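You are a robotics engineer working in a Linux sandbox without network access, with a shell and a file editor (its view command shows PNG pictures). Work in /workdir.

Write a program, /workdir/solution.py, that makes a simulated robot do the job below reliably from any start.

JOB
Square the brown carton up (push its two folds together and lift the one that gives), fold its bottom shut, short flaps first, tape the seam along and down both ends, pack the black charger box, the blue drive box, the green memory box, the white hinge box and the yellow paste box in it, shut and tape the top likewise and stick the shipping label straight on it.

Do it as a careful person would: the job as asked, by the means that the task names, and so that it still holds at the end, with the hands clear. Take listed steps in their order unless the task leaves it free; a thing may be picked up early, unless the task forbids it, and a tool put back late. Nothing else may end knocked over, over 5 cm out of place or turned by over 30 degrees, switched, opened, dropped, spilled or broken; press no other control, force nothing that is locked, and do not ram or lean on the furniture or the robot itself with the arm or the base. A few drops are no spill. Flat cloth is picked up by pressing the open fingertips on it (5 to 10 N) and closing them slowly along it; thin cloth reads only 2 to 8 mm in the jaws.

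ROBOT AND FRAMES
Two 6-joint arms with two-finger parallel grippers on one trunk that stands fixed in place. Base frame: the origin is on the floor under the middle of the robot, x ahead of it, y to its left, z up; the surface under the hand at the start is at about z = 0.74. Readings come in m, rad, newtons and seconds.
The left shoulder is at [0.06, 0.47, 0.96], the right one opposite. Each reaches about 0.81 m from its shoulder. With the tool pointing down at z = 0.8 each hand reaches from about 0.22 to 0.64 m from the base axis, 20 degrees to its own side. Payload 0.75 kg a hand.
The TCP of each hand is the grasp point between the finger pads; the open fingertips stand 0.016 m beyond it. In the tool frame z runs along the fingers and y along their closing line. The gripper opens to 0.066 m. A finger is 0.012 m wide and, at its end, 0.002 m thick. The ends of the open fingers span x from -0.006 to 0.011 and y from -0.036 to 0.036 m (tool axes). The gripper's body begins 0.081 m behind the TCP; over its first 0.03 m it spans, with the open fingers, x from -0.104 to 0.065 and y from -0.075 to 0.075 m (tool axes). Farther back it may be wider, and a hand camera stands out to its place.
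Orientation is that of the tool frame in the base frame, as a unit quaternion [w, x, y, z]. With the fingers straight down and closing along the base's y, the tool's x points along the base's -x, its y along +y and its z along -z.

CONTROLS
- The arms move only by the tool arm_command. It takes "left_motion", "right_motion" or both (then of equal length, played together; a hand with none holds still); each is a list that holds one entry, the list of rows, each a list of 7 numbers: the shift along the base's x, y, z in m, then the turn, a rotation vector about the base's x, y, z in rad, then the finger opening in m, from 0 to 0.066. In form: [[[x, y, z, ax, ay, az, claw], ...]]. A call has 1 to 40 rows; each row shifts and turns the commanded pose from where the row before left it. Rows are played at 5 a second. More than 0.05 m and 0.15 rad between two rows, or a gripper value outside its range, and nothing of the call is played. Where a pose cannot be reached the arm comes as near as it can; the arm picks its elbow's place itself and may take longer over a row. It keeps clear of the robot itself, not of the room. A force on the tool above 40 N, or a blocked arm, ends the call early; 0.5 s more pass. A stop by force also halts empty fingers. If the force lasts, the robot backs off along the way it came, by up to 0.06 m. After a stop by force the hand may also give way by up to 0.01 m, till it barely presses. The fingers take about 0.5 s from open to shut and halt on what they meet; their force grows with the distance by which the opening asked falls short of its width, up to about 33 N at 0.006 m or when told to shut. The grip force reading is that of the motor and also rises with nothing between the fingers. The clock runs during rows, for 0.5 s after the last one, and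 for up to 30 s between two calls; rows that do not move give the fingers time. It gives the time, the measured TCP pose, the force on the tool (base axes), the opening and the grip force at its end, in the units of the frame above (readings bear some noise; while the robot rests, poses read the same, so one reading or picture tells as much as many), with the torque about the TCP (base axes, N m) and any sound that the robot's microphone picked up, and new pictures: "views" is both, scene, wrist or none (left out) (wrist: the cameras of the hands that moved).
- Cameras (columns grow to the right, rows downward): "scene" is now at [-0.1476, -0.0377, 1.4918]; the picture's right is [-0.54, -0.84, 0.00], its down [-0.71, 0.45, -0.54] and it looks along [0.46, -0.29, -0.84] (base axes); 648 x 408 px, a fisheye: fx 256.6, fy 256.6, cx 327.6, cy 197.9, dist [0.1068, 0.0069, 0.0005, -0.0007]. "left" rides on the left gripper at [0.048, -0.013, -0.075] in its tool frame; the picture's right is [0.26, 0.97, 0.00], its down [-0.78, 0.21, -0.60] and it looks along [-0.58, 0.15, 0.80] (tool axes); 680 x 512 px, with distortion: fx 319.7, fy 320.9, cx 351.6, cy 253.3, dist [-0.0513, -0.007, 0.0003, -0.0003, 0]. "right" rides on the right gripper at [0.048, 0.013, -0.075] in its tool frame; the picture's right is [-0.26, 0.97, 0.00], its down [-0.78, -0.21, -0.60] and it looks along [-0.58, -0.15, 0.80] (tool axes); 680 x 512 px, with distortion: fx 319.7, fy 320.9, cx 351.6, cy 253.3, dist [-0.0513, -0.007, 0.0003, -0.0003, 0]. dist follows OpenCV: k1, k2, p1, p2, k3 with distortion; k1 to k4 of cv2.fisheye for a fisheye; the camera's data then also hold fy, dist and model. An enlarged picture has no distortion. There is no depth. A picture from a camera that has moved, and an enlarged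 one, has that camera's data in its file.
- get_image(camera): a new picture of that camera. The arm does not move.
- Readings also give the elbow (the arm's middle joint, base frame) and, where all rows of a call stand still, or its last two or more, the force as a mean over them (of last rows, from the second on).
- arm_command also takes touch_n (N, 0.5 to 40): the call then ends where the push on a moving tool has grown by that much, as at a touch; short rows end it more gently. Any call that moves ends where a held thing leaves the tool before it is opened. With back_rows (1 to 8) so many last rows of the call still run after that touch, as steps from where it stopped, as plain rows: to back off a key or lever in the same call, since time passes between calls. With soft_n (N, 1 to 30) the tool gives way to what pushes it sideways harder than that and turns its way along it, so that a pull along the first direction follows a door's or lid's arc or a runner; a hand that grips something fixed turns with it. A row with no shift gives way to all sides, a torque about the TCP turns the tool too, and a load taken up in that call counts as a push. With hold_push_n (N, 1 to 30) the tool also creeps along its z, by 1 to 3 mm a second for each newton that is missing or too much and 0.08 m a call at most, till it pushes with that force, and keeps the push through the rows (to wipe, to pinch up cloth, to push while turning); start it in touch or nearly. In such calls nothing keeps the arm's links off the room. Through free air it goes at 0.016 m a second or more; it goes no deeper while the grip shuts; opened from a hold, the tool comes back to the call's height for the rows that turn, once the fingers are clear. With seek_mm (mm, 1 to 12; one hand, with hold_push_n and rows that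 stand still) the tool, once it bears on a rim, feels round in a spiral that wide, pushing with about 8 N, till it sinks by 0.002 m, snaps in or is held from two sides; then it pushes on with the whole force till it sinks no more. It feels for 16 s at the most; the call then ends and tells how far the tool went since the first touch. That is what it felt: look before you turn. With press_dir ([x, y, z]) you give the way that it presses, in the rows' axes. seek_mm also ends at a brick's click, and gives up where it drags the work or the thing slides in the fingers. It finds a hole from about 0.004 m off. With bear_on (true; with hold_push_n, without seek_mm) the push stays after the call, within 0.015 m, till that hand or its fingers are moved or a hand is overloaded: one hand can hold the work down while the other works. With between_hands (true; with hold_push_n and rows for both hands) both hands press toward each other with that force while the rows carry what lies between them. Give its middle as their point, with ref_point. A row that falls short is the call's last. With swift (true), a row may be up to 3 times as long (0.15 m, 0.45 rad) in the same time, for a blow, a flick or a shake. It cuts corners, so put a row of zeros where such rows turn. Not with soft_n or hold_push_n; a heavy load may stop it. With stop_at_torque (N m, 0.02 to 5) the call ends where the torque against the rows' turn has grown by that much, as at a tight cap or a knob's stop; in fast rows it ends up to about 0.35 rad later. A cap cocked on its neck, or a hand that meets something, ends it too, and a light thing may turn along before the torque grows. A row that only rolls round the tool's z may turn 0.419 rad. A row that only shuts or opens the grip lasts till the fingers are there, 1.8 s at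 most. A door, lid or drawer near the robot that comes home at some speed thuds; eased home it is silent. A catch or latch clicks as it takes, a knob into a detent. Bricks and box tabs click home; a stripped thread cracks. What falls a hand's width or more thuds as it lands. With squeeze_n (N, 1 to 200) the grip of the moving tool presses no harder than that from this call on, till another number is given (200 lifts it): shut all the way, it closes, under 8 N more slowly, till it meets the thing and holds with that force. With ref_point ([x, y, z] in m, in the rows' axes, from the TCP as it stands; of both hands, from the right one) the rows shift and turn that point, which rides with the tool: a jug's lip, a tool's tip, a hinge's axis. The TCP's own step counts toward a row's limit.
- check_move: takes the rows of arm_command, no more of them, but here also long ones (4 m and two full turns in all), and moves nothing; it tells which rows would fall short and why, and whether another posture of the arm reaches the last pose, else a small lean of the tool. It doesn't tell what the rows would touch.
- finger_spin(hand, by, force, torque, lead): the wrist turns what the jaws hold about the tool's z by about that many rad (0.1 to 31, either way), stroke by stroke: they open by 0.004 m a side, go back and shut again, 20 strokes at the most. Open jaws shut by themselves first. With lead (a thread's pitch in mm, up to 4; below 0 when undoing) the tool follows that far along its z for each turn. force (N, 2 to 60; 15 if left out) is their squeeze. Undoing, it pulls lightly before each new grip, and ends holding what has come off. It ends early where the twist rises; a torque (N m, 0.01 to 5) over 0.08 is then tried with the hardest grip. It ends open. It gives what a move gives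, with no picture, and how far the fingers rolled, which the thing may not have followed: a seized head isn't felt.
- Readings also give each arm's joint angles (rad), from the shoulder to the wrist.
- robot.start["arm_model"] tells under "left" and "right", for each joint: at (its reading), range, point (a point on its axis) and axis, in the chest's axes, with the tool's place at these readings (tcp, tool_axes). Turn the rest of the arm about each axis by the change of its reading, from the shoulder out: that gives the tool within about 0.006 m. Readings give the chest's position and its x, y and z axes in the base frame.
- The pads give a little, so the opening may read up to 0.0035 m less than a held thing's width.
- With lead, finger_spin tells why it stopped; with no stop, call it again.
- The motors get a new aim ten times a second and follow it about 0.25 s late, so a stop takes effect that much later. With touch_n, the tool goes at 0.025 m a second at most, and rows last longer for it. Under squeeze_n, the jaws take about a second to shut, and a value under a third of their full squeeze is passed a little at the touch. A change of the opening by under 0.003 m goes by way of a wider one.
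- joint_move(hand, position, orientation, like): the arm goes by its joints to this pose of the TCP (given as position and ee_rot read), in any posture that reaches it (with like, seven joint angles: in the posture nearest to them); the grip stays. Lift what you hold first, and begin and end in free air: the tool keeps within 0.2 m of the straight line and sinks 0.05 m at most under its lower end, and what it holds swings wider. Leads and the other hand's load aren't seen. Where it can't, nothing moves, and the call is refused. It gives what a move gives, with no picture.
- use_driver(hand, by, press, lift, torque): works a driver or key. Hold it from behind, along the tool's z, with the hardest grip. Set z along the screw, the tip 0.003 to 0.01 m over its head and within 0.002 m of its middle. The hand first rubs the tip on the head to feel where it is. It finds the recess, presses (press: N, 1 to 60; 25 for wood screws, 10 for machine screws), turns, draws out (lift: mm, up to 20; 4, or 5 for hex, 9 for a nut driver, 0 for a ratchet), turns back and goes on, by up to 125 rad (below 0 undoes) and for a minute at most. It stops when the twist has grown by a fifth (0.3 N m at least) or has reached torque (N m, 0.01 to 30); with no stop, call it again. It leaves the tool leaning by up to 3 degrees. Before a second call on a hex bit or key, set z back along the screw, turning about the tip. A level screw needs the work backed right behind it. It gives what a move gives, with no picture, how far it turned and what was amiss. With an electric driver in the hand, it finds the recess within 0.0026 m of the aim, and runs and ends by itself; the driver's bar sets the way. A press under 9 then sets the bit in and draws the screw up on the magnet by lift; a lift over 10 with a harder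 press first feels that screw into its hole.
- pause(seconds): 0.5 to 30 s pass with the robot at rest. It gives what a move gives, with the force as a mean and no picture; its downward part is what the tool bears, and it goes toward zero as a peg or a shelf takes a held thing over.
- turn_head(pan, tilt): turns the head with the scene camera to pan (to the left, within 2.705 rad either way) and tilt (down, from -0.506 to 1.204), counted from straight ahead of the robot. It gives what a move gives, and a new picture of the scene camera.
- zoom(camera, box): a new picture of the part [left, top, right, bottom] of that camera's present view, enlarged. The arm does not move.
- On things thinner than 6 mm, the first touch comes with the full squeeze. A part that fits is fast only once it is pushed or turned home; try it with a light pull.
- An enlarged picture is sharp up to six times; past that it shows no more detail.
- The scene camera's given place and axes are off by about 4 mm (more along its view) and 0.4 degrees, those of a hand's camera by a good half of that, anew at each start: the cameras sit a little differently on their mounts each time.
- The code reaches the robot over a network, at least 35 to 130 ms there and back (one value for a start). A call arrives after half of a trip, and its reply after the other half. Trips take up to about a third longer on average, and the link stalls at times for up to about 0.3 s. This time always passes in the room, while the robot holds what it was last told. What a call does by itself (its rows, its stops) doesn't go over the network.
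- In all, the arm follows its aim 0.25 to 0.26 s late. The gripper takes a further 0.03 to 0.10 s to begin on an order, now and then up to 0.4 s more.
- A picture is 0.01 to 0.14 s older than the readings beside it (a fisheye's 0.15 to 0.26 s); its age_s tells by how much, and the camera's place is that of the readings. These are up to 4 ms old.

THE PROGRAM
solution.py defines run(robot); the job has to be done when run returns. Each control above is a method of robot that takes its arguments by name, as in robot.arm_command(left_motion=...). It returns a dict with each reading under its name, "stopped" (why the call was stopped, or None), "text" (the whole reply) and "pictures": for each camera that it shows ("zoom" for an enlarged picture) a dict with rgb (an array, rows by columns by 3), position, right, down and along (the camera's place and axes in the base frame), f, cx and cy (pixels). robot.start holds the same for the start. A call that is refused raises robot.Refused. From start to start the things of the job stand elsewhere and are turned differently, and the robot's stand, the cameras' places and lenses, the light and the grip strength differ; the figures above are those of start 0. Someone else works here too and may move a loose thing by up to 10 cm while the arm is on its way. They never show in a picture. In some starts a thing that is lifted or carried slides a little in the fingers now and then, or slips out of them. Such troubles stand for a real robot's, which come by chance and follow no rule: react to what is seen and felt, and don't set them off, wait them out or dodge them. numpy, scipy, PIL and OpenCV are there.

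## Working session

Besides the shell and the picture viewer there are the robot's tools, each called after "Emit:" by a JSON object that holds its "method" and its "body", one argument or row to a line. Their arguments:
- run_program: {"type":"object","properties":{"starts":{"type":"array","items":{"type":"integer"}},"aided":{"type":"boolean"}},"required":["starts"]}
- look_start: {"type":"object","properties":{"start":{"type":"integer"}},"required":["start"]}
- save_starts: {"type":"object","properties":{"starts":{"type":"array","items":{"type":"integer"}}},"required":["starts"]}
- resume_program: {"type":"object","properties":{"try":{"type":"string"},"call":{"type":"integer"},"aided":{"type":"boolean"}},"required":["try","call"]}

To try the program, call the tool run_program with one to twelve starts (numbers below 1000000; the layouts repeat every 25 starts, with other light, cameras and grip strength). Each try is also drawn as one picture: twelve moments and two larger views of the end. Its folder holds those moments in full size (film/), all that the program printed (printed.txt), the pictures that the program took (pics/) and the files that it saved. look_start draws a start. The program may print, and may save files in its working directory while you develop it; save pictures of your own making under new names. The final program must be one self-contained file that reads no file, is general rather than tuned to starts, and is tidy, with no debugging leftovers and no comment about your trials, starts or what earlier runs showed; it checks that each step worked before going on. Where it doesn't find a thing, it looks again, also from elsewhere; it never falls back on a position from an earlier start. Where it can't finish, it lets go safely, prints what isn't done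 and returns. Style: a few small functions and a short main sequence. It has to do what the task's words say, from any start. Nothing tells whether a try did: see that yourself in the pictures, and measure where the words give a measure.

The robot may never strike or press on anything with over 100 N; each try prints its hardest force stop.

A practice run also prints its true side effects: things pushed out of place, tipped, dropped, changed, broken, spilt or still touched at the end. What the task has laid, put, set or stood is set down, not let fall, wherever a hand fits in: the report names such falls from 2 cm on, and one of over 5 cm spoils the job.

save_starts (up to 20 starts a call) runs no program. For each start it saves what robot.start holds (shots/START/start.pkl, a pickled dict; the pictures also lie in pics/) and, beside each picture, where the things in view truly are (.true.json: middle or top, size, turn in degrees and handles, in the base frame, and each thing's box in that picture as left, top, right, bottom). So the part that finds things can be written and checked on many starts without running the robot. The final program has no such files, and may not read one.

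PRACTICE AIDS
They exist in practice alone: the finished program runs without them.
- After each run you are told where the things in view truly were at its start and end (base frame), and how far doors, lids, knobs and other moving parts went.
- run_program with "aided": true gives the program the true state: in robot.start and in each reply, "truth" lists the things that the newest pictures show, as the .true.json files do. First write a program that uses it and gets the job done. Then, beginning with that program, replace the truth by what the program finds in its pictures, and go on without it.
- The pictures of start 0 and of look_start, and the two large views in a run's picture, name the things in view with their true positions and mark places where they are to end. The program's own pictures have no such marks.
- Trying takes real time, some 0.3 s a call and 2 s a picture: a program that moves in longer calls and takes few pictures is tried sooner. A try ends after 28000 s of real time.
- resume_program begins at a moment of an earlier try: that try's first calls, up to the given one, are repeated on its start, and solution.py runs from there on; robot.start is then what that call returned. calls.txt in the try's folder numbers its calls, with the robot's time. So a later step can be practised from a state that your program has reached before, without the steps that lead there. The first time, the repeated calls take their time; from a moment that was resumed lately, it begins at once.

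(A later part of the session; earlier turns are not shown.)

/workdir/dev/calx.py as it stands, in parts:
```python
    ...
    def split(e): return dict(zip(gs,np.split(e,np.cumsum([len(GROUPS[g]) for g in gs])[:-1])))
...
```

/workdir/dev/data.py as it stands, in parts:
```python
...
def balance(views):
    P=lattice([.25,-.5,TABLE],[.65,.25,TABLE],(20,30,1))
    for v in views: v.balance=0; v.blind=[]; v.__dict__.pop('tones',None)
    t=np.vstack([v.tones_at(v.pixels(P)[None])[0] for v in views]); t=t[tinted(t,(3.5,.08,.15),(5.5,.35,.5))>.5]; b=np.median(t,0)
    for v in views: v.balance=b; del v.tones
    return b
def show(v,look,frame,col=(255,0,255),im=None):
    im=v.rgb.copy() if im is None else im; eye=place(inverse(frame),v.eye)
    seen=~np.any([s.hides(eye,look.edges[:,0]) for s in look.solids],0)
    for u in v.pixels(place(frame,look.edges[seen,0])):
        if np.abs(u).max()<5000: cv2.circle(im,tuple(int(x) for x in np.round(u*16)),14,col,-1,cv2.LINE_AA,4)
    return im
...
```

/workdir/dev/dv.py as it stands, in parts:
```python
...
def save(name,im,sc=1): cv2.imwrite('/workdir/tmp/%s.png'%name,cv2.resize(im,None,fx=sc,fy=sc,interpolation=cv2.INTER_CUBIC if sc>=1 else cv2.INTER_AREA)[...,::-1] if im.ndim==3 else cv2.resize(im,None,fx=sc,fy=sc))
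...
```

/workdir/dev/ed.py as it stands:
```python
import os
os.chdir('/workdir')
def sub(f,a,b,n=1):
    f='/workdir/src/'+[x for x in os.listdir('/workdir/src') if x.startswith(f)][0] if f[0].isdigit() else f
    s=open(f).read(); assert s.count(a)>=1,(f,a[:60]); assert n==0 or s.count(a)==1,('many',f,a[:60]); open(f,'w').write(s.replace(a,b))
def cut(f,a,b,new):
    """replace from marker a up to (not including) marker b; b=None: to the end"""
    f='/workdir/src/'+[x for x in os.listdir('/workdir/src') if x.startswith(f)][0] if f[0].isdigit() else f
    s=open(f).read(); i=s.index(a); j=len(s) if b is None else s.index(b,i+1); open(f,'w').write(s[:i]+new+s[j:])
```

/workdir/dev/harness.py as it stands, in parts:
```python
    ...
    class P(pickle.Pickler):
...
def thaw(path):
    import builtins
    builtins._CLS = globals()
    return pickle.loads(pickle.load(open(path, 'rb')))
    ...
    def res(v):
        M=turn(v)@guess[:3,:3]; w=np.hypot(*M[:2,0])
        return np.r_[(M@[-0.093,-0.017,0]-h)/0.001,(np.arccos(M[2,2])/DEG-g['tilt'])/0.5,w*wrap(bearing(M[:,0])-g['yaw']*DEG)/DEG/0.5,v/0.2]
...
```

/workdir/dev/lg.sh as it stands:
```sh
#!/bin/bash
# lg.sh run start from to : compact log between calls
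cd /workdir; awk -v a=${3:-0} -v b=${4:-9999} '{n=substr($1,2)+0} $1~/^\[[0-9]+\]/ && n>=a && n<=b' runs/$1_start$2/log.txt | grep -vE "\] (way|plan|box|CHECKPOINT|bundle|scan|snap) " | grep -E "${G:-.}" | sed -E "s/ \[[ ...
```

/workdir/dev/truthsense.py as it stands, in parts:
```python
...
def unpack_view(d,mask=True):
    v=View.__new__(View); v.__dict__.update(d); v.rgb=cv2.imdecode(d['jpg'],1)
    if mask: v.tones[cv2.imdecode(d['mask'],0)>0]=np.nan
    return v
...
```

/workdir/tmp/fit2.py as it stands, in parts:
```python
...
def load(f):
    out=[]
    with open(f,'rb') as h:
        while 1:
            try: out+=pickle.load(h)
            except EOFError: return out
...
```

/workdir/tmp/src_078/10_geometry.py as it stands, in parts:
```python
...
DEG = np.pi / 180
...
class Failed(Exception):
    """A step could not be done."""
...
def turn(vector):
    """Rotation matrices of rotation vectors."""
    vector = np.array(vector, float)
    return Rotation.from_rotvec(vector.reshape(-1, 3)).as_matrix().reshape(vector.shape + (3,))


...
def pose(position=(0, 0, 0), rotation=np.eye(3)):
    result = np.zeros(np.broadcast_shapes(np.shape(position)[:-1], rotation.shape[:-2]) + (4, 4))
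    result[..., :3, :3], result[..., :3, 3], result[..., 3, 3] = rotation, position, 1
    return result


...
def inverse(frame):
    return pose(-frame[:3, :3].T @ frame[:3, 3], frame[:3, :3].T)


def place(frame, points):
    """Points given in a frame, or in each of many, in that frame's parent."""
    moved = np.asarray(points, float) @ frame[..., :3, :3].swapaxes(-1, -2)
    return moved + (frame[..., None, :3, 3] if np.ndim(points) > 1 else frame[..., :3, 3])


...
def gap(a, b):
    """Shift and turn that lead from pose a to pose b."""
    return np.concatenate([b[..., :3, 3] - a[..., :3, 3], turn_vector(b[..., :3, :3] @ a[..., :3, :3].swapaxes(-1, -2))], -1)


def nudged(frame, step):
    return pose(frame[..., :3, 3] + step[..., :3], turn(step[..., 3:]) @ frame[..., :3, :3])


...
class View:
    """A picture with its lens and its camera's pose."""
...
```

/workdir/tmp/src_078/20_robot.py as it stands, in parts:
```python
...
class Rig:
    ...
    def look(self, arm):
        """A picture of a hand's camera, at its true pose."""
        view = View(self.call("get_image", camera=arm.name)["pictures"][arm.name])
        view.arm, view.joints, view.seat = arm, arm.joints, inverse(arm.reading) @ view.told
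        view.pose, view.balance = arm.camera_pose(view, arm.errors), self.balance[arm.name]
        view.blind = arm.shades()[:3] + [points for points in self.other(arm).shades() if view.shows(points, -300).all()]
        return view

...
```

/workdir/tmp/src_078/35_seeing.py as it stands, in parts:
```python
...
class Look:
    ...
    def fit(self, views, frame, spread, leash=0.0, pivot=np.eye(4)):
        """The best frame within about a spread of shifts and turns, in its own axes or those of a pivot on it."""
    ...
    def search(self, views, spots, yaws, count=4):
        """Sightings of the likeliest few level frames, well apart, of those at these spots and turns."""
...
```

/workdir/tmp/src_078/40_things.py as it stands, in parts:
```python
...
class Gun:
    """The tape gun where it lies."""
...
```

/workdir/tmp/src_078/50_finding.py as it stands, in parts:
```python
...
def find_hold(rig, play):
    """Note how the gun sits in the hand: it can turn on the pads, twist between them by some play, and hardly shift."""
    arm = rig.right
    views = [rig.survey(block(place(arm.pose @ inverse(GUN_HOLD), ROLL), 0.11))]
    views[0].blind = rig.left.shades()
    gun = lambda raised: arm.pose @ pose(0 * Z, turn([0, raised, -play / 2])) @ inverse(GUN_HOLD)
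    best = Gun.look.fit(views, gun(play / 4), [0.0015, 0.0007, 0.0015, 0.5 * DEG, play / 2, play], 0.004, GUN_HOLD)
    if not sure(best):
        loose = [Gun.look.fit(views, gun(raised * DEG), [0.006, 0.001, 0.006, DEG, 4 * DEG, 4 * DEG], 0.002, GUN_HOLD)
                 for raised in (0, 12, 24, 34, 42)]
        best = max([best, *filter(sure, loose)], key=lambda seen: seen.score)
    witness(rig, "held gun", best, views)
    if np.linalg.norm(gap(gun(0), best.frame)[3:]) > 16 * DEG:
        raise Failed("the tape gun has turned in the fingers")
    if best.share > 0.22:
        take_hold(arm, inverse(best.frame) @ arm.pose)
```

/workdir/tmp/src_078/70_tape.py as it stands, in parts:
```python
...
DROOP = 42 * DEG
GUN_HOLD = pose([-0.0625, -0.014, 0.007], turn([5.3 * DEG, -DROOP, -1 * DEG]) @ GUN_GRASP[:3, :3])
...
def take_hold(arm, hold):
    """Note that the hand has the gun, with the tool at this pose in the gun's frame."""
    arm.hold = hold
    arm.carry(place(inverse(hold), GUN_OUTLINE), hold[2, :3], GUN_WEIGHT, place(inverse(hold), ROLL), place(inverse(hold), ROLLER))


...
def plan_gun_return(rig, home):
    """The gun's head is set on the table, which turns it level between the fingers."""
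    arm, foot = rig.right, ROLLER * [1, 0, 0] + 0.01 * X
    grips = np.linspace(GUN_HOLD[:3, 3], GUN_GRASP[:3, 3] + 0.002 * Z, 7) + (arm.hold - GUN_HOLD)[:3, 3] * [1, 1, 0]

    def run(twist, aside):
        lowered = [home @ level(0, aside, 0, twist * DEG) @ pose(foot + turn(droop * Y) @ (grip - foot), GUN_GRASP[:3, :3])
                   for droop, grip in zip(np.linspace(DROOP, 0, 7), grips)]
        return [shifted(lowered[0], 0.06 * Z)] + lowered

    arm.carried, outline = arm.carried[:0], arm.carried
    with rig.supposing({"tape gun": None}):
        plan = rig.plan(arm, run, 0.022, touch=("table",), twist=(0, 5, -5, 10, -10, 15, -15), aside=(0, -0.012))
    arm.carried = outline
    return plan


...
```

```bash
cd /workdir && cat > tmp/h1.py <<'E'
import glob,re,numpy as np
first=[];later=[]
for f in sorted(glob.glob('/workdir/runs/07[3478]_*/log.txt')):
    new=True
    for l in open(f):
        if 'SEE tape' in l: new=True
        m=re.search(r'SEE held h (\S+) (\S+) moved (.*) err',l)
        if m:
            (first if new else later).append((float(m[2]),float(m[1]),f.split('/')[-2],l.split()[0],m[3])); new=False
print(len(first),sorted(first)[:8]); print(len(later),sorted(later)[:14])
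print(np.percentile([x[0] for x in first],[5,25,50]),np.percentile([x[0] for x in later],[5,25,50]))
E
python3 tmp/h1.py; sed -n 1,28p dev/truthsense.py | cut -c1-220; cat dev/data.py | head -40 | cut -c1-200; grep -n "def restore" -A22 dev/*.py | cut -d- -f3- | cut -c1-200; sed -n 56,135p src/20_robot.py
```

```text
93 [(0.1, -0.05, '073_start72', '[129]', '2 2 -2 0.3'), (0.29, 0.07, '078_start114', '[467]', '-1 1 -2 0.3'), (0.3, 0.08, '077_start112', '[178]', '0 3 -2 0.4'), (0.31, 0.09, '073_start61', '[135]', '-3 2 -4 0.8'), (0.31, 0.09, '074_start80', '[548]', '-2 -3 -2 0.9'), (0.31, 0.09, '074_start90', '[135]', '-2 -2 -3 1.0'), (0.31, 0.09, '077_start83', '[529]', '-4 -5 -2 1.3'), (0.32, 0.1, '073_start61', '[471]', '-2 -1 -0 0.3')]
371 [(0.1, -0.05, '074_start90', '[442]', '28 13 14 10.2'), (0.19, 0.01, '074_start90', '[422]', '-12 -8 5 4.5'), (0.31, 0.09, '074_start90', '[212]', '-17 -3 -11 8.0'), (0.31, 0.09, '074_start90', '[317]', '-12 -5 -5 4.8'), (0.32, 0.09, '077_start118', '[531]', '-2 5 13 3.7'), (0.32, 0.1, '074_start90', '[253]', '-1 -11 0 2.9'), (0.33, 0.1, '073_start73', '[162]', '-5 6 2 2.9'), (0.33, 0.1, '077_start83', '[145]', '2 -13 -4 4.2'), (0.33, 0.1, '078_start105', '[204]', '-5 4 3 2.3'), (0.33, 0.11, '073_start71', '[157]', '-6 4 4 2.7'), (0.33, 0.11, '074_start90', '[523]', '-2 1 1 0.9'), (0.34, 0.1, '077_start90', '[582]', '-21 -1 -4 5.0'), (0.34, 0.11, '074_start90', '[148]', '2 -12 -2 4.1'), (0.34, 0.11, '074_start90', '[327]', '-9 -5 -7 3.2')]
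[0.31 0.34 0.36] [0.35 0.38 0.4 ]
def layout_truth(i):
    import json; d={}
    for c in ['scene','left','right']:
        for t in json.load(open(f'/workdir/shots/{i%25}/pics/000_{c}.true.json'))['things']: d[t['name']]=t
    return {**json.load(open('/workdir/dev/extra_truth.json'))[str(i%25)],**d}
def pack_view(v):
    d={k:x for k,x in v.__dict__.items() if k not in('rgb','tones','arm')}; d['arm']=v.arm and v.arm.name
    d['jpg']=cv2.imencode('.jpg',v.rgb,[1,97])[1]; d['mask']=cv2.imencode('.png',np.isnan(v.tones[...,0]).astype(np.uint8))[1]; return d
def unpack_view(d,mask=True):
    v=View.__new__(View); v.__dict__.update(d); v.rgb=cv2.imdecode(d['jpg'],1)
    if mask: v.tones[cv2.imdecode(d['mask'],0)>0]=np.nan
    return v
def true_frame(rig,name,guess):
    f=getattr(rig,'fresh',{})
    if name in BOXES and name in f:
        t=f[name]; a=bearing(guess[:3,0]); return level(*t['centre'],a+wrap(t['yaw']*DEG-a,np.pi))
    if name=='tape gun' and 'red tape gun' in f: t=f['red tape gun']; return level(*t['centre'][:2],TABLE,t['yaw']*DEG)
    if name=='label feeder' and 'shipping label' in f: t=f['shipping label']; return level(*t['centre'],(t['yaw']+90)*DEG)@pose(-LABEL_SEAT)
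    if name=='held gun' and 'red tape gun' in f: return truegun(rig,guess@pose(ROLLER))@pose(-ROLLER)
    if name=='carton' and 'brown carton' in f:
        c=rig.world['carton']; B,a=truebox(rig); y=unit(B[:3,0]*[1,1,0]); y*=np.sign(y@guess[:3,1]); F=level(B[0,3],B[1,3],TABLE,bearing(y)-np.pi/2)
        if c.tumbles==0: F=level(*f['brown carton']['centre'][:2],TABLE,bearing(y)-np.pi/2)
        return F
@contextlib.contextmanager
def hush():
    global note; n=note; note=lambda *a:0
    try: yield
    finally: note=n
"""dataset access: from data import *"""
import sys; sys.path.insert(0,'/workdir/dev')
from dv import *
STARTS=[i for i in range(25) if i!=19]
def dataset(i):
    d=glob.glob(f'/workdir/runs/06[78]_start{i}')[0]
    rig=thaw(d+'/ck_47.pkl'); cal=thaw(glob.glob(d+'/*_calibration.pkl')[0]); sur=thaw(d+'/047_survey.pkl')
    rig.left.errors,rig.right.errors,rig.head_errors=np.split(pickle.load(open('/workdir/dev/newerr.pkl','rb'))[i],[22,44])
    for v in cal+sur:
        if v.arm:
            v.arm=rig.left if v.arm.side>0 else rig.right; v.pose=v.arm.camera_pose(v,v.arm.errors)
        else: v.pose=v.told@pose(rig.head_errors[:3],turn(rig.head_errors[3:]))
    T={**layout_truth(i),**json.load(open(d+'/truth.json'))}
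    return rig,cal,sur,T
def virtual(views,pts,size=648):
    """a synthetic scene zoom from tiles that share one eye"""
    eye=views[0].eye; r=unit(np.array(pts)-eye); al=unit(r.mean(0)); right=unit(np.cross(al,Z)); down=np.cross(al,right)
    q=np.c_[r@right,r@down]/(r@al)[:,None]; f=size/2/np.abs(q).max()
    v=View(dict(rgb=np.zeros((size,size,3),np.uint8),f=f,cx=size/2-.5,cy=size/2-.5,right=right,down=down,along=al,position=eye))
    P=eye+v.rays(np.stack(np.meshgrid(np.arange(size),np.arange(size)),-1).astype(float))
    for t in views[::-1]:
        m=t.shows(P); s=t.focal[0]/f; im=cv2.GaussianBlur(t.rgb,(0,0),0.4*s) if s>1.3 else t.rgb
        v.rgb[m]=t.sample(P,im)[m]
    v.balance=views[0].balance; v.arm=None
    return v
def balance(views):
    P=lattice([.25,-.5,TABLE],[.65,.25,TABLE],(20,30,1))
    for v in views: v.balance=0; v.blind=[]; v.__dict__.pop('tones',None)
    t=np.vstack([v.tones_at(v.pixels(P)[None])[0] for v in views]); t=t[tinted(t,(3.5,.08,.15),(5.5,.35,.5))>.5]; b=np.median(t,0)
    for v in views: v.balance=b; del v.tones
    return b
def show(v,look,frame,col=(255,0,255),im=None):
    im=v.rgb.copy() if im is None else im; eye=place(inverse(frame),v.eye)
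    seen=~np.any([s.hides(eye,look.edges[:,0]) for s in look.solids],0)
    for u in v.pixels(place(frame,look.edges[seen,0])):
        if np.abs(u).max()<5000: cv2.circle(im,tuple(int(x) for x in np.round(u*16)),14,col,-1,cv2.LINE_AA,4)
    return im
BLIND=np.vstack([FINGER*[1.15,1.15,1],lattice([-.03,-.004,-.062],[.03,.03,-.062],(2,2,1))])
def prepared(i):
    rig,cal,sur,T=dataset(i); b=balance(sur)
dev/harness.py:48:def restore(robot, run=None, call=None):
    """state of the earlier try whose readings match the resumed start"""
    global _RIG
    import glob
    rig = thaw('/workdir/runs/%s/ck_%d.pkl' % (run, call))
    rig.robot = robot
    _RIG = rig
    return rig
def angles(rig):
    return {''.join(w[0] for w in k[13:].split()): t['now'] for k, t in getattr(rig, 'fresh', {}).items() if 'now' in t}
def snap(rig, name, points=None, arm=None):
    v = rig.look(arm) if arm else rig.survey(points)
    cv2.imwrite('s%03d_%s.png' % (rig.calls, name), v.rgb[:, :, ::-1])
    c = getattr(rig, 'fresh', {}).get('brown carton')
    note('snap', name, c and (c['centre'], c['yaw'], c['tilt'], c['size']), angles(rig))
    keep(name, pack_view(v))
    return v

def seat(arm):
    s=-arm.side
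    return pose([0.048,0.013*s,-0.075],Rotation.from_matrix(np.c_[[-0.26*s,0.97,0],[-0.78,-0.21*s,-0.6],[-0.58,-0.15*s,0.8]]).as_matrix())
def viewpose(arm,target,dist,axes):
    """TCP pose with these axes whose camera has the target in the picture's middle-top"""
        self.command, self.goal, self.plan, self.trend = self.reading, self.pose, self.joints, np.zeros(6)

    def read(self, reply):
        w, x, y, z = reply[self.name + "_ee_rot"]
        self.reading = pose(reply[self.name + "_position"], Rotation.from_quat([x, y, z, w]).as_matrix())
        self.joints = self.solve(self.reading, np.array(reply[self.name + "_joint angles"])[JOINTS])[0]
        self.width = reply[self.name + "_width"]
        self.force = np.array(reply[self.name + "_force"])

    def carry(self, points=np.zeros((0, 3)), up=0 * Z, weight=0.0, middle=0 * Z, contact=TIP * Z):
        """Note what the hand holds, in the tool frame: its outline, its upper side, its weight and where it bears on the work."""
        self.carried, self.up, self.load, self.contact = points, up, (weight, middle), contact

    @property
    def holds(self):
        """Whether the fingers are held apart by a load."""
        return len(self.carried) > 0 and self.width > self.opening + 0.003

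    def build(self, errors):
        """The shoulder's frame, the upper arm and the forearm's length."""
        return pose(self.shoulder + errors[9:12], turn([*errors[12:14], 0])), UPPER_ARM + errors[14] * Z, FOREARM + errors[15]

    def chain(self, joints, errors=AS_READ):
        """Tool pose, and each joint's point and axis, at these angles."""
        roll = -self.side * Z
        own_axes = np.array([roll, Y, Y, roll, Y, roll])
        turns = turn(own_axes * joints[..., None])
        mount, upper_arm, forearm = self.build(errors)
        rotation, point, points, axes = mount[:3, :3], mount[:3, 3] + 0 * joints[..., :3], [], []
        for k, link in enumerate((0 * Z, upper_arm, forearm * Z, 0 * Z, 0 * Z, HAND * Z)):
            rotation = rotation @ turns[..., k, :, :]
            points.append(point)
            axes.append(rotation @ own_axes[k])
            point = point + rotation @ link
        return pose(point, rotation), np.stack(points, -2), np.stack(axes, -2)

    def solve(self, target, near, errors=AS_READ):
        """The joint angles for a tool pose that are nearest to the given ones, and how much reach is to spare."""
        mount, upper_arm, forearm = self.build(errors)
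        target = inverse(mount) @ target
        wrist = place(target, -HAND * Z)
        reach, swing = np.linalg.norm(wrist, axis=-1), bearing(wrist)
        upper, offset = np.linalg.norm(upper_arm), np.arctan2(upper_arm[0], upper_arm[2])
        bend = np.arccos(np.clip((reach ** 2 - upper ** 2 - forearm ** 2) / (2 * upper * forearm), -1, 1))
        lean = np.arccos(wrist[..., 2] / reach) - np.arctan2(forearm * np.sin(bend), upper + forearm * np.cos(bend))
        rest = turn(-Y * (lean + bend)[..., None]) @ turn(-Z * swing[..., None]) @ target[..., :3, :3]
        joints = np.stack([-self.side * swing, lean - offset, bend + offset, -self.side * bearing(rest[..., 2]),
                           np.arccos(np.clip(rest[..., 2, 2], -1, 1)),
                           -self.side * np.arctan2(rest[..., 2, 1], -rest[..., 2, 0])], -1)
        one, other = wrap(joints - near), wrap(flipped(joints) - near)
        return near + np.where((one ** 2 - other ** 2).sum(-1, keepdims=True) < 0, one, other), upper + forearm - reach

    def outreach(self, joints):
        """How far the wrist stands ahead of the shoulder's upright axis."""
        return (self.chain(joints * [0, 1, 1, 0, 0, 0])[1][..., 3, :] - self.shoulder)[..., 0]

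    def weight(self, joints):
        """The torque of the arm's own weight on each joint."""
        tool, points, axes = self.chain(joints)
        centres = [points[..., 1:3, :].mean(-2), points[..., 2:4, :].mean(-2), place(tool, -0.11 * Z)]
        return sum(-9.81 * mass * np.cross(axes, centre[..., None, :] - points)[..., 2] * (np.arange(6) <= last)
                   for mass, centre, last in zip(LINK_MASSES, centres, (1, 2, 5)))

    def twist(self, joints, errors):
        """How far each joint truly stands from its reading."""
        sag = (self.weight(joints) - [0, 6, 3, 0, 0, 0]) * [0, errors[6], errors[7], 0, 0, 0]
        return errors[:6] + sag + joints * [0, errors[8], 0, 0, 0, 0]

    def true_pose(self, joints, errors=None):
        errors = self.errors if errors is None else errors
        return self.chain(joints + self.twist(joints, errors), errors)[0]

    @property
    def pose(self):
        return self.true_pose(self.joints)

    def faces(self, point):
        """Whether the hand's camera is near a point and turned to it."""
        local = place(inverse(self.pose @ self.seat), point)
        return np.linalg.norm(local) < min(0.45, local[2] / np.cos(42 * DEG))
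```

```bash
cd /workdir && cat > tmp/h2.py <<'E'
import sys; sys.path.insert(0,'/workdir/dev')
from data import *
ims=[]
for pat in ('073_start72/129_*held.pkl','074_start90/422_*held.pkl','074_start90/442_*held.pkl'):
    d=thaw(glob.glob('/workdir/runs/'+pat)[0]); v=unpack_view(d['views'][0]); ims.append(cv2.resize(show(v,Gun.look,d['s'].frame),(560,560)))
save('a',np.hstack(ims),1)
E
python3 tmp/h2.py; W=150 dev/lg.sh 073 72 116 160 | grep -v ROLL | head -60
```

```text
[116] SEE carton h .08 .40 moved 0 -1 0 .1 err 1 2 0 .4 lean .0 {fbf: 53.0, rbf: 93.5, rw: 88.4, bbf: 53.1}
[117] SEE tape h .23 .57 moved 1 -0 0 .1 err ?
[118] t274 R p[.469 -.485 .857] e[0 0 -1] F[1 0 1] w45.3 
[119] SEE tape h .22 .58 moved 0 0 0 .1 err 2 -1 0 .3
[120] t277 R p[.468 -.485 .758] e[-1 0 0] F[0 0 2] w45.3 
[121] t280 R p[.468 -.485 .758] e[-1 0 0] F[-1 0 4] w22.1 {squeeze_n: 22}
[122] t283 R p[.468 -.484 .978] e[-1 1 0] F[0 0 -7] w20.0 
[123] t285 R p[.468 -.484 .979] e[-1 1 1] F[2 0 -8] w20.0 {squeeze_n: 200}
[124] SEE carton h .08 .39 moved 0 -2 0 .6 err 1 1 0 1.0 lean .0 {rw: 88.4, rbf: 93.5, rtf: -.0, fbf: 53.0, bbf: 53.1, ftf: .1, bw: 91.6}
[125] t298 R p[.598 -.474 1.064] e[-2 -1 -7] F[-1 0 -3] w20.0 
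[126] t303 L p[.35 -.143 1.03 ] e[0 -1 2] F[0 0 0] w65.8 
[128] SEE carton lh .09 .42 moved -2 3 0 .5 err -1 4 0 .4 lean .0 {lbf: 90.0, fbf: 53.0, bbf: 53.1, lw: 88.4, rbf: 93.5, bw: 91.6, ltf: -.0}
[129] SEE held h -.05 .10 moved 2 2 -2 .3 err -2 -7 -8 5.1
[130] t310 L p[.346 -.14 .951] e[-1 0 2] F[-4 9 18] w64.9 
[131] t312 L p[.346 -.14 .951] e[-1 0 2] F[-3 9 20] w64.9 R p[.593 -.459 1.03 ] e[-2 2 -4] F[-2 0 -2] w20.0 
[132] t313 L p[.346 -.14 .951] e[-1 0 2] F[-5 9 20] w64.9 R p[.585 -.453 1.029] e[0 -6 -1] F[7 -4 -4] w20.0 
[134] SEE carton lh .11 .47 moved 1 -4 0 1.0 err -0 1 0 1.5 lean .0 {lbf: 90.2, lw: 88.4, fbf: 90.3, bbf: 90.3, bw: 91.6, ltf: -.0, rbf: 93.4}
[135] t315 L p[.346 -.14 .951] e[-1 0 2] F[-4 9 20] w64.9 R p[.579 -.456 1.029] e[-1 -4 -2] F[7 -3 -4] w20.0 
[136] t316 L p[.346 -.14 .951] e[-1 0 2] F[-4 6 21] w64.9 R p[.577 -.447 1.029] e[0 1 -1] F[8 -6 -5] w20.0 heard: rip
[137] t318 L p[.346 -.14 .951] e[-1 0 2] F[-5 10 22] w65.0 R p[.578 -.446 1.061] e[0 2 -3] F[4 -6 -7] w20.1 heard: rip
[138] t321 L p[.345 -.14 .951] e[-2 -1 2] F[0 1 22] w65.0 R p[.519 -.361 1.151] e[0 -1 -3] F[5 -1 -2] w20.1 
[139] t323 L p[.345 -.14 .951] e[-2 -1 2] F[-1 1 23] w65.0 R p[.511 -.349 1.149] e[-1 -1 -3] F[5 1 -3] w20.1 
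[141] SEE carton lh .12 .47 moved -1 -1 0 .4 err -0 2 0 1.1 lean .0 {lbf: 91.1, lw: 88.4, fbf: 90.3, bbf: 90.4, bw: 91.6, ltf: -.0, rbf: 93.4}
[142] SEE held h .12 .36 moved 10 -5 -4 3.8 err -0 7 0 3.2
[143] t324 L p[.345 -.14 .951] e[-2 -1 2] F[-1 1 22] w65.0 R p[.51 -.349 1.148] e[-1 0 -2] F[-4 -1 -7] w20.1 
[144] t326 L p[.345 -.14 .951] e[-2 -1 2] F[0 0 21] w65.0 R p[.511 -.349 1.146] e[0 0 0] F[2 0 5] w19.9 heard: rip
[145] t328 L p[.345 -.14 .951] e[-2 -1 2] F[-1 0 22] w65.0 R p[.483 -.311 1.149] e[0 -3 -1] F[4 -1 4] w19.9 heard: rip
[146] t330 L p[.345 -.14 .951] e[-2 -1 2] F[-2 1 23] w65.0 R p[.482 -.309 1.158] e[-1 -1 3] F[-2 -1 -7] w19.9 
[147] t333 L p[.345 -.139 1.004] e[-2 0 1] F[0 0 -2] w65.8 
[148] t339 L p[.419 -.102 .994] e[0 -3 2] F[0 -1 1] w.0 
[149] t342 L p[.418 -.099 .95 ] e[-1 0 3] F[-4 3 22] w.0 
[150] t344 L p[.418 -.099 .95 ] e[-1 0 3] F[-4 4 22] w.0 R p[.467 -.285 1.157] e[0 -1 -3] F[4 1 -2] w19.9 
[152] SEE carton lh .15 .46 moved 0 -0 0 .0 err -0 1 0 1.1 lean .0 {lbf: 91.1, bbf: 90.3, lw: 88.4, bw: 91.6, fbf: 90.3, ltf: -.0, rbf: 93.4}
[153] SEE held h .13 .38 moved -1 3 1 .9 err 2 3 -1 3.2
[154] t346 L p[.418 -.099 .95 ] e[-1 0 3] F[-4 2 22] w.0 R p[.467 -.285 1.155] e[0 -1 -1] F[3 2 -2] w19.9 
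[155] t347 L p[.419 -.099 .95 ] e[-1 0 3] F[-4 1 22] w.0 R p[.466 -.285 1.152] e[-1 -1 -1] F[1 1 4] w19.9 
[156] t348 L p[.419 -.099 .95 ] e[-1 0 3] F[-4 3 22] w.0 R p[.466 -.284 1.152] e[-1 -1 0] F[2 0 5] w19.9 
[157] t349 L p[.419 -.099 .949] e[-1 0 3] F[-3 2 22] w.0 R p[.466 -.284 1.151] e[-1 -1 0] F[3 1 8] w19.9 
[158] t350 L p[.419 -.099 .949] e[-1 0 3] F[-4 3 22] w.0 R p[.466 -.284 1.151] e[-1 -1 0] F[1 0 7] w19.9 
[159] t352 L p[.419 -.099 .95 ] e[-1 0 3] F[-3 3 23] w.0 R p[.467 -.285 1.158] e[0 -1 -2] F[-1 -1 -6] w19.9 
[160] t353 L p[.419 -.099 .95 ] e[-1 0 3] F[-3 2 22] w.0 R p[.474 -.281 1.157] e[1 -1 -2] F[-3 -2 -6] w19.9 
```

View /workdir/tmp/a.png

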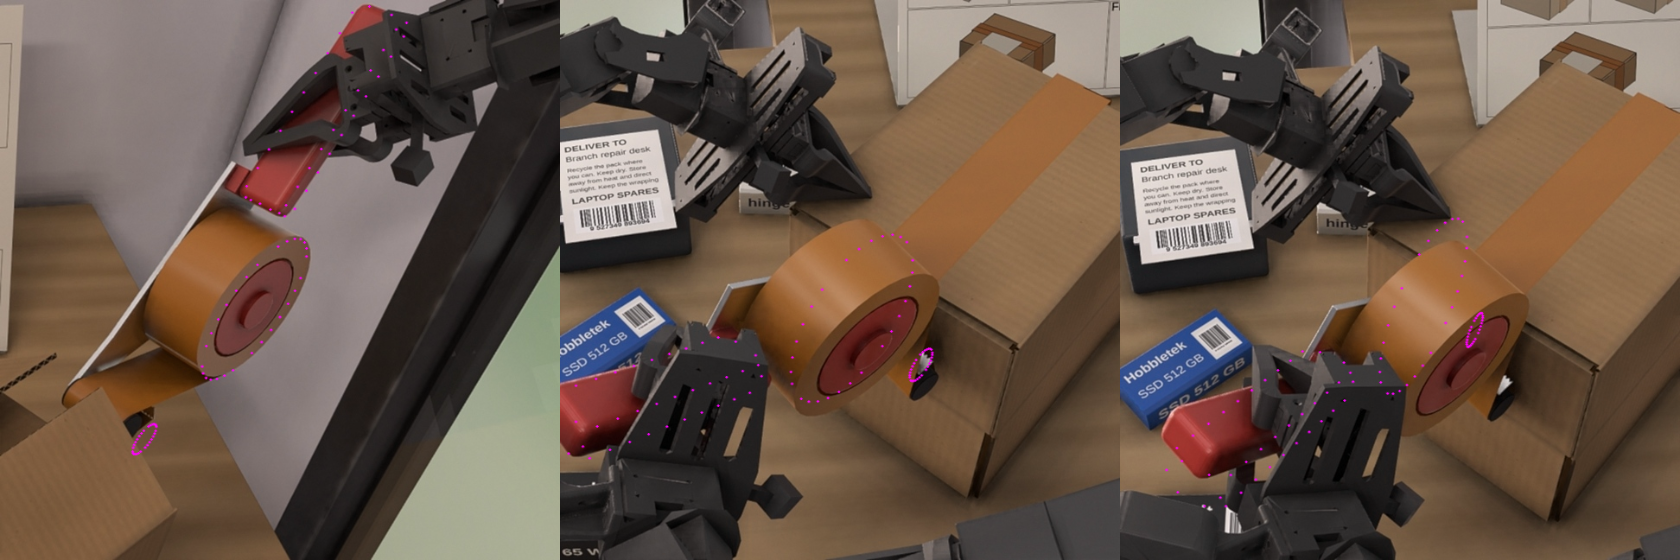

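```bash
cd /workdir && cat > tmp/ed1.py <<'E'
import sys; sys.path.insert(0,'/workdir/dev')
from ed import *
sub('50','''    """Note how the gun sits in the hand: it can turn on the pads, twist between them by some play, and hardly shift."""''',
'''    """Note how the gun sits in the hand, where it twists between the pads by some play; go on only if it has not slipped."""''')
sub('50','''        loose = [Gun.look.fit(views, gun(raised * DEG), [0.006, 0.001, 0.006, DEG, 4 * DEG, 4 * DEG], 0.002, GUN_HOLD)
                 for raised in (0, 12, 24, 34, 42)]
''','''        slipped = [gun(raised * DEG) for raised in (0, 12, 24, 34, 42)] + [gun(0) @ pose(out * X) for out in np.arange(1, 8) * 0.012]
        loose = [Gun.look.fit(views, frame, [0.006, 0.001, 0.006, DEG, 4 * DEG, 4 * DEG], 0.002, inverse(frame) @ arm.pose)
                 for frame in slipped]
''')
sub('50','''    if best.share > 0.22:
        take_hold(arm, inverse(best.frame) @ arm.pose)
''','''    if best.share > 0.22:
        take_hold(arm, inverse(best.frame) @ arm.pose)
    if best.share <= 0.22 or arm.hold[0, 3] < GUN_HOLD[0, 3] - 0.02:
        raise Failed("the tape gun has slid in the fingers")
''')
sub('70','''    """The gun's head is set on the table, which turns it level between the fingers."""
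''','''    """The gun's head is set on the table, which turns it level between the fingers. Held farther back, it hangs steeper."""
''')
sub('70','''
    def run(twist, aside):
        lowered''','''    hanging = DROOP + 5 * max(0, GUN_HOLD[0, 3] - arm.hold[0, 3] - 0.005)

    def run(twist, aside):
        lowered''')
sub('70','zip(np.linspace(DROOP, 0, 7), grips)','zip(np.linspace(hanging, 0, 7), grips)')
E
python3 tmp/ed1.py; diff -r tmp/src_078 src; cat > tmp/h3.py <<'E'
import sys,json,time; sys.path.insert(0,'/workdir/dev')
from data import *
import dv
# how far do the holds of good tries shift along the handle?
xs=[]
for f in sorted(glob.glob('/workdir/runs/07[78]_*/*_held.pkl')):
    d=thaw(f); xs.append((round((d['hold'][0,3]-GUN_HOLD[0,3])*1000,1),f[14:40]))
print(len(xs),sorted(xs)[:8],sorted(xs)[-3:])
def view(f):
    j=json.load(open(f[:-4]+'.json')); j={k:np.array(v) if isinstance(v,list) else v for k,v in j.items()}
    v=View(dict(j,rgb=cv2.imread(f)[...,::-1].copy())); v.arm=None; v.blind=[]; return v
tiles=[view(f'/workdir/runs/080_start64414/pics/{n:03d}_zoom.png') for n in range(42,50)]
b=balance(tiles)
good=view('/workdir/runs/082_start64414/pics/154_zoom.png'); bad=view('/workdir/runs/080_start64414/pics/156_zoom.png'); good.balance=bad.balance=b
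T=pose([0.6027,-0.4511,1.0742],Rotation.from_quat([-.09,.886,.328,.314]).as_matrix())
F=T@inverse(GUN_HOLD); F[:3,3]+=np.array([.576,-.444,1.006])-place(F,[0,0,.029])
s=max((Gun.look.fit([good],nudged(F,np.random.default_rng(k).normal(size=6)*[.004,.004,.004,.04,.04,.04]),[.006,.006,.006,3*DEG,3*DEG,3*DEG],.001) for k in range(8)),key=lambda s:s.score); print('good',s[:2])
play=.8*DEG; P=s.frame@GUN_HOLD
gun=lambda raised:P@pose(0*Z,turn([0,raised,-play/2]))@inverse(GUN_HOLD)
t=time.time(); res=[]
for fr in [gun(r*DEG) for r in (0,12,24,34,42)]+[gun(0)@pose(o*X) for o in np.arange(1,9)*.012]:
    q=Gun.look.fit([bad],fr,[0.006,0.001,0.006,DEG,4*DEG,4*DEG],0.002,inverse(fr)@P); res.append(q); print(np.round(q[:2],2),np.round(((inverse(q.frame)@P)-GUN_HOLD)[:3,3]*1000),np.round(gap(gun(0),q.frame)[3:]/DEG))
print(time.time()-t)
save('a',np.hstack([cv2.resize(show(good,Gun.look,s.frame),(648,648)),cv2.resize(show(bad,Gun.look,max(res,key=lambda q:q.score).frame),(648,648))]),1)
E
python3 tmp/h3.py
```

```text
diff -r tmp/src_078/50_finding.py src/50_finding.py
230c230
<     """Note how the gun sits in the hand: it can turn on the pads, twist between them by some play, and hardly shift."""
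---
>     """Note how the gun sits in the hand, where it twists between the pads by some play; go on only if it has not slipped."""
237,238c237,239
<         loose = [Gun.look.fit(views, gun(raised * DEG), [0.006, 0.001, 0.006, DEG, 4 * DEG, 4 * DEG], 0.002, GUN_HOLD)
<                  for raised in (0, 12, 24, 34, 42)]
---
>         slipped = [gun(raised * DEG) for raised in (0, 12, 24, 34, 42)] + [gun(0) @ pose(out * X) for out in np.arange(1, 8) * 0.012]
>         loose = [Gun.look.fit(views, frame, [0.006, 0.001, 0.006, DEG, 4 * DEG, 4 * DEG], 0.002, inverse(frame) @ arm.pose)
>                  for frame in slipped]
244a246,247
>     if best.share <= 0.22 or arm.hold[0, 3] < GUN_HOLD[0, 3] - 0.02:
>         raise Failed("the tape gun has slid in the fingers")
diff -r tmp/src_078/70_tape.py src/70_tape.py
58c58
<     """The gun's head is set on the table, which turns it level between the fingers."""
---
>     """The gun's head is set on the table, which turns it level between the fingers. Held farther back, it hangs steeper."""
60a61
>     hanging = DROOP + 5 * max(0, GUN_HOLD[0, 3] - arm.hold[0, 3] - 0.005)
64c65
<                    for droop, grip in zip(np.linspace(DROOP, 0, 7), grips)]
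---
>                    for droop, grip in zip(np.linspace(hanging, 0, 7), grips)]
225 [(np.float64(-11.5), '077_start118/531_see102_he'), (np.float64(-10.7), '077_start118/515_see100_he'), (np.float64(-9.2), '077_start90/217_see32_held'), (np.float64(-7.4), '077_start90/201_see30_held'), (np.float64(-7.1), '077_start120/517_see100_he'), (np.float64(-7.0), '077_start90/224_see34_held'), (np.float64(-7.0), '078_start122/174_see28_hel'), (np.float64(-6.7), '077_start90/181_see26_held')] [(np.float64(2.1), '077_start117/162_see25_hel'), (np.float64(3.7), '078_start123/229_see37_hel'), (np.float64(4.6), '078_start123/239_see39_hel')]
good (np.float32(0.054553855), np.float64(0.26135325190996883))
[0.01 0.19] [ -6.   1. -11.] [ 0. -3.  0.]
[0.01 0.2 ] [ -6.   2. -11.] [-0. -4.  0.]
[-0.06  0.07] [ 3.  0. -3.] [-16.  11.  13.]
[-0.07  0.06] [-2.  0.  1.] [-22.  18.  16.]
[-0.06  0.07] [ 2. -0.  1.] [-30.  24.  22.]
[0.   0.18] [-21.   1. -11.] [-0. -1.  1.]
[0.08 0.29] [-45.   4. -11.] [-1. -7.  3.]
[0.11 0.33] [-57.   4. -11.] [-1. -6.  3.]
[0.09 0.32] [-62.   2. -10.] [-1. -5.  2.]
[0.14 0.42] [-80.   2. -10.] [-2. -3.  2.]
[0.14 0.42] [-80.   2. -10.] [-2. -3.  2.]
[0.14 0.39] [-82.   1. -10.] [-2. -2.  1.]
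[0.14 0.4 ] [-82.   1. -10.] [-2. -2.  1.]
0.8777775764465332
```

View /workdir/tmp/a.png

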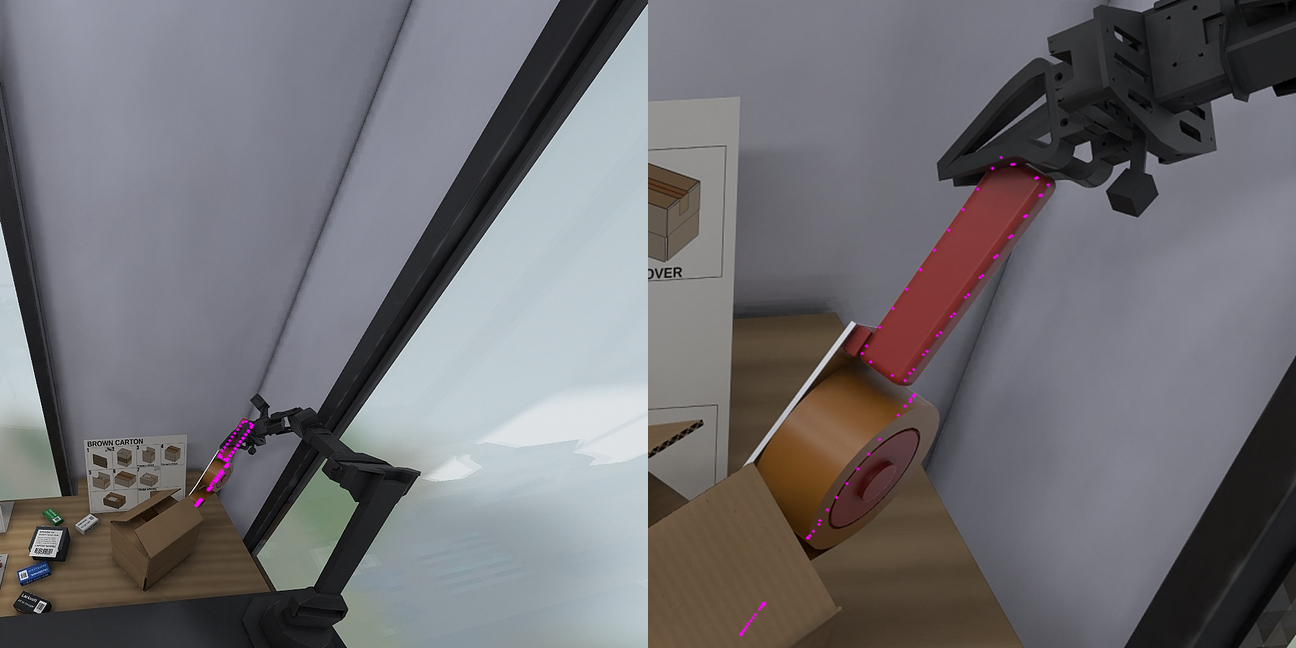

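```bash
cd /workdir && cmp solution.py tmp/solution_079.py && echo same && wc -l solution.py && ls src && ls runs | tail -30 && diff -r src tmp/src_078 | head -150
```

```text
same
2556 solution.py
10_geometry.py
20_robot.py
30_calibrate.py
35_seeing.py
40_things.py
50_finding.py
60_carton.py
65_pack.py
70_tape.py
75_label.py
90_main.py
078_start137
078_start145
079_start127
079_start128
079_start129
079_start132
079_start134
079_start135
079_start136
079_start140
079_start141
079_start142
079_start143
079_start144
080_start104524
080_start12005
080_start20906
080_start33308
080_start41012
080_start5000
080_start58113
080_start64414
080_start7301
080_start77720
080_start81121
080_start93322
081_start64414
082_start64414
083_start64414
084_start64414
diff -r src/50_finding.py tmp/src_078/50_finding.py
230c230
<     """Note how the gun sits in the hand, where it twists between the pads by some play; go on only if it has not slipped."""
---
>     """Note how the gun sits in the hand: it can turn on the pads, twist between them by some play, and hardly shift."""
237,239c237,238
<         slipped = [gun(raised * DEG) for raised in (0, 12, 24, 34, 42)] + [gun(0) @ pose(out * X) for out in np.arange(1, 8) * 0.012]
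<         loose = [Gun.look.fit(views, frame, [0.006, 0.001, 0.006, DEG, 4 * DEG, 4 * DEG], 0.002, inverse(frame) @ arm.pose)
<                  for frame in slipped]
---
>         loose = [Gun.look.fit(views, gun(raised * DEG), [0.006, 0.001, 0.006, DEG, 4 * DEG, 4 * DEG], 0.002, GUN_HOLD)
>                  for raised in (0, 12, 24, 34, 42)]
246,247d244
<     if best.share <= 0.22 or arm.hold[0, 3] < GUN_HOLD[0, 3] - 0.02:
<         raise Failed("the tape gun has slid in the fingers")
diff -r src/70_tape.py tmp/src_078/70_tape.py
58c58
<     """The gun's head is set on the table, which turns it level between the fingers. Held farther back, it hangs steeper."""
---
>     """The gun's head is set on the table, which turns it level between the fingers."""
61d60
<     hanging = DROOP + 5 * max(0, GUN_HOLD[0, 3] - arm.hold[0, 3] - 0.005)
65c64
<                    for droop, grip in zip(np.linspace(hanging, 0, 7), grips)]
---
>                    for droop, grip in zip(np.linspace(DROOP, 0, 7), grips)]
```

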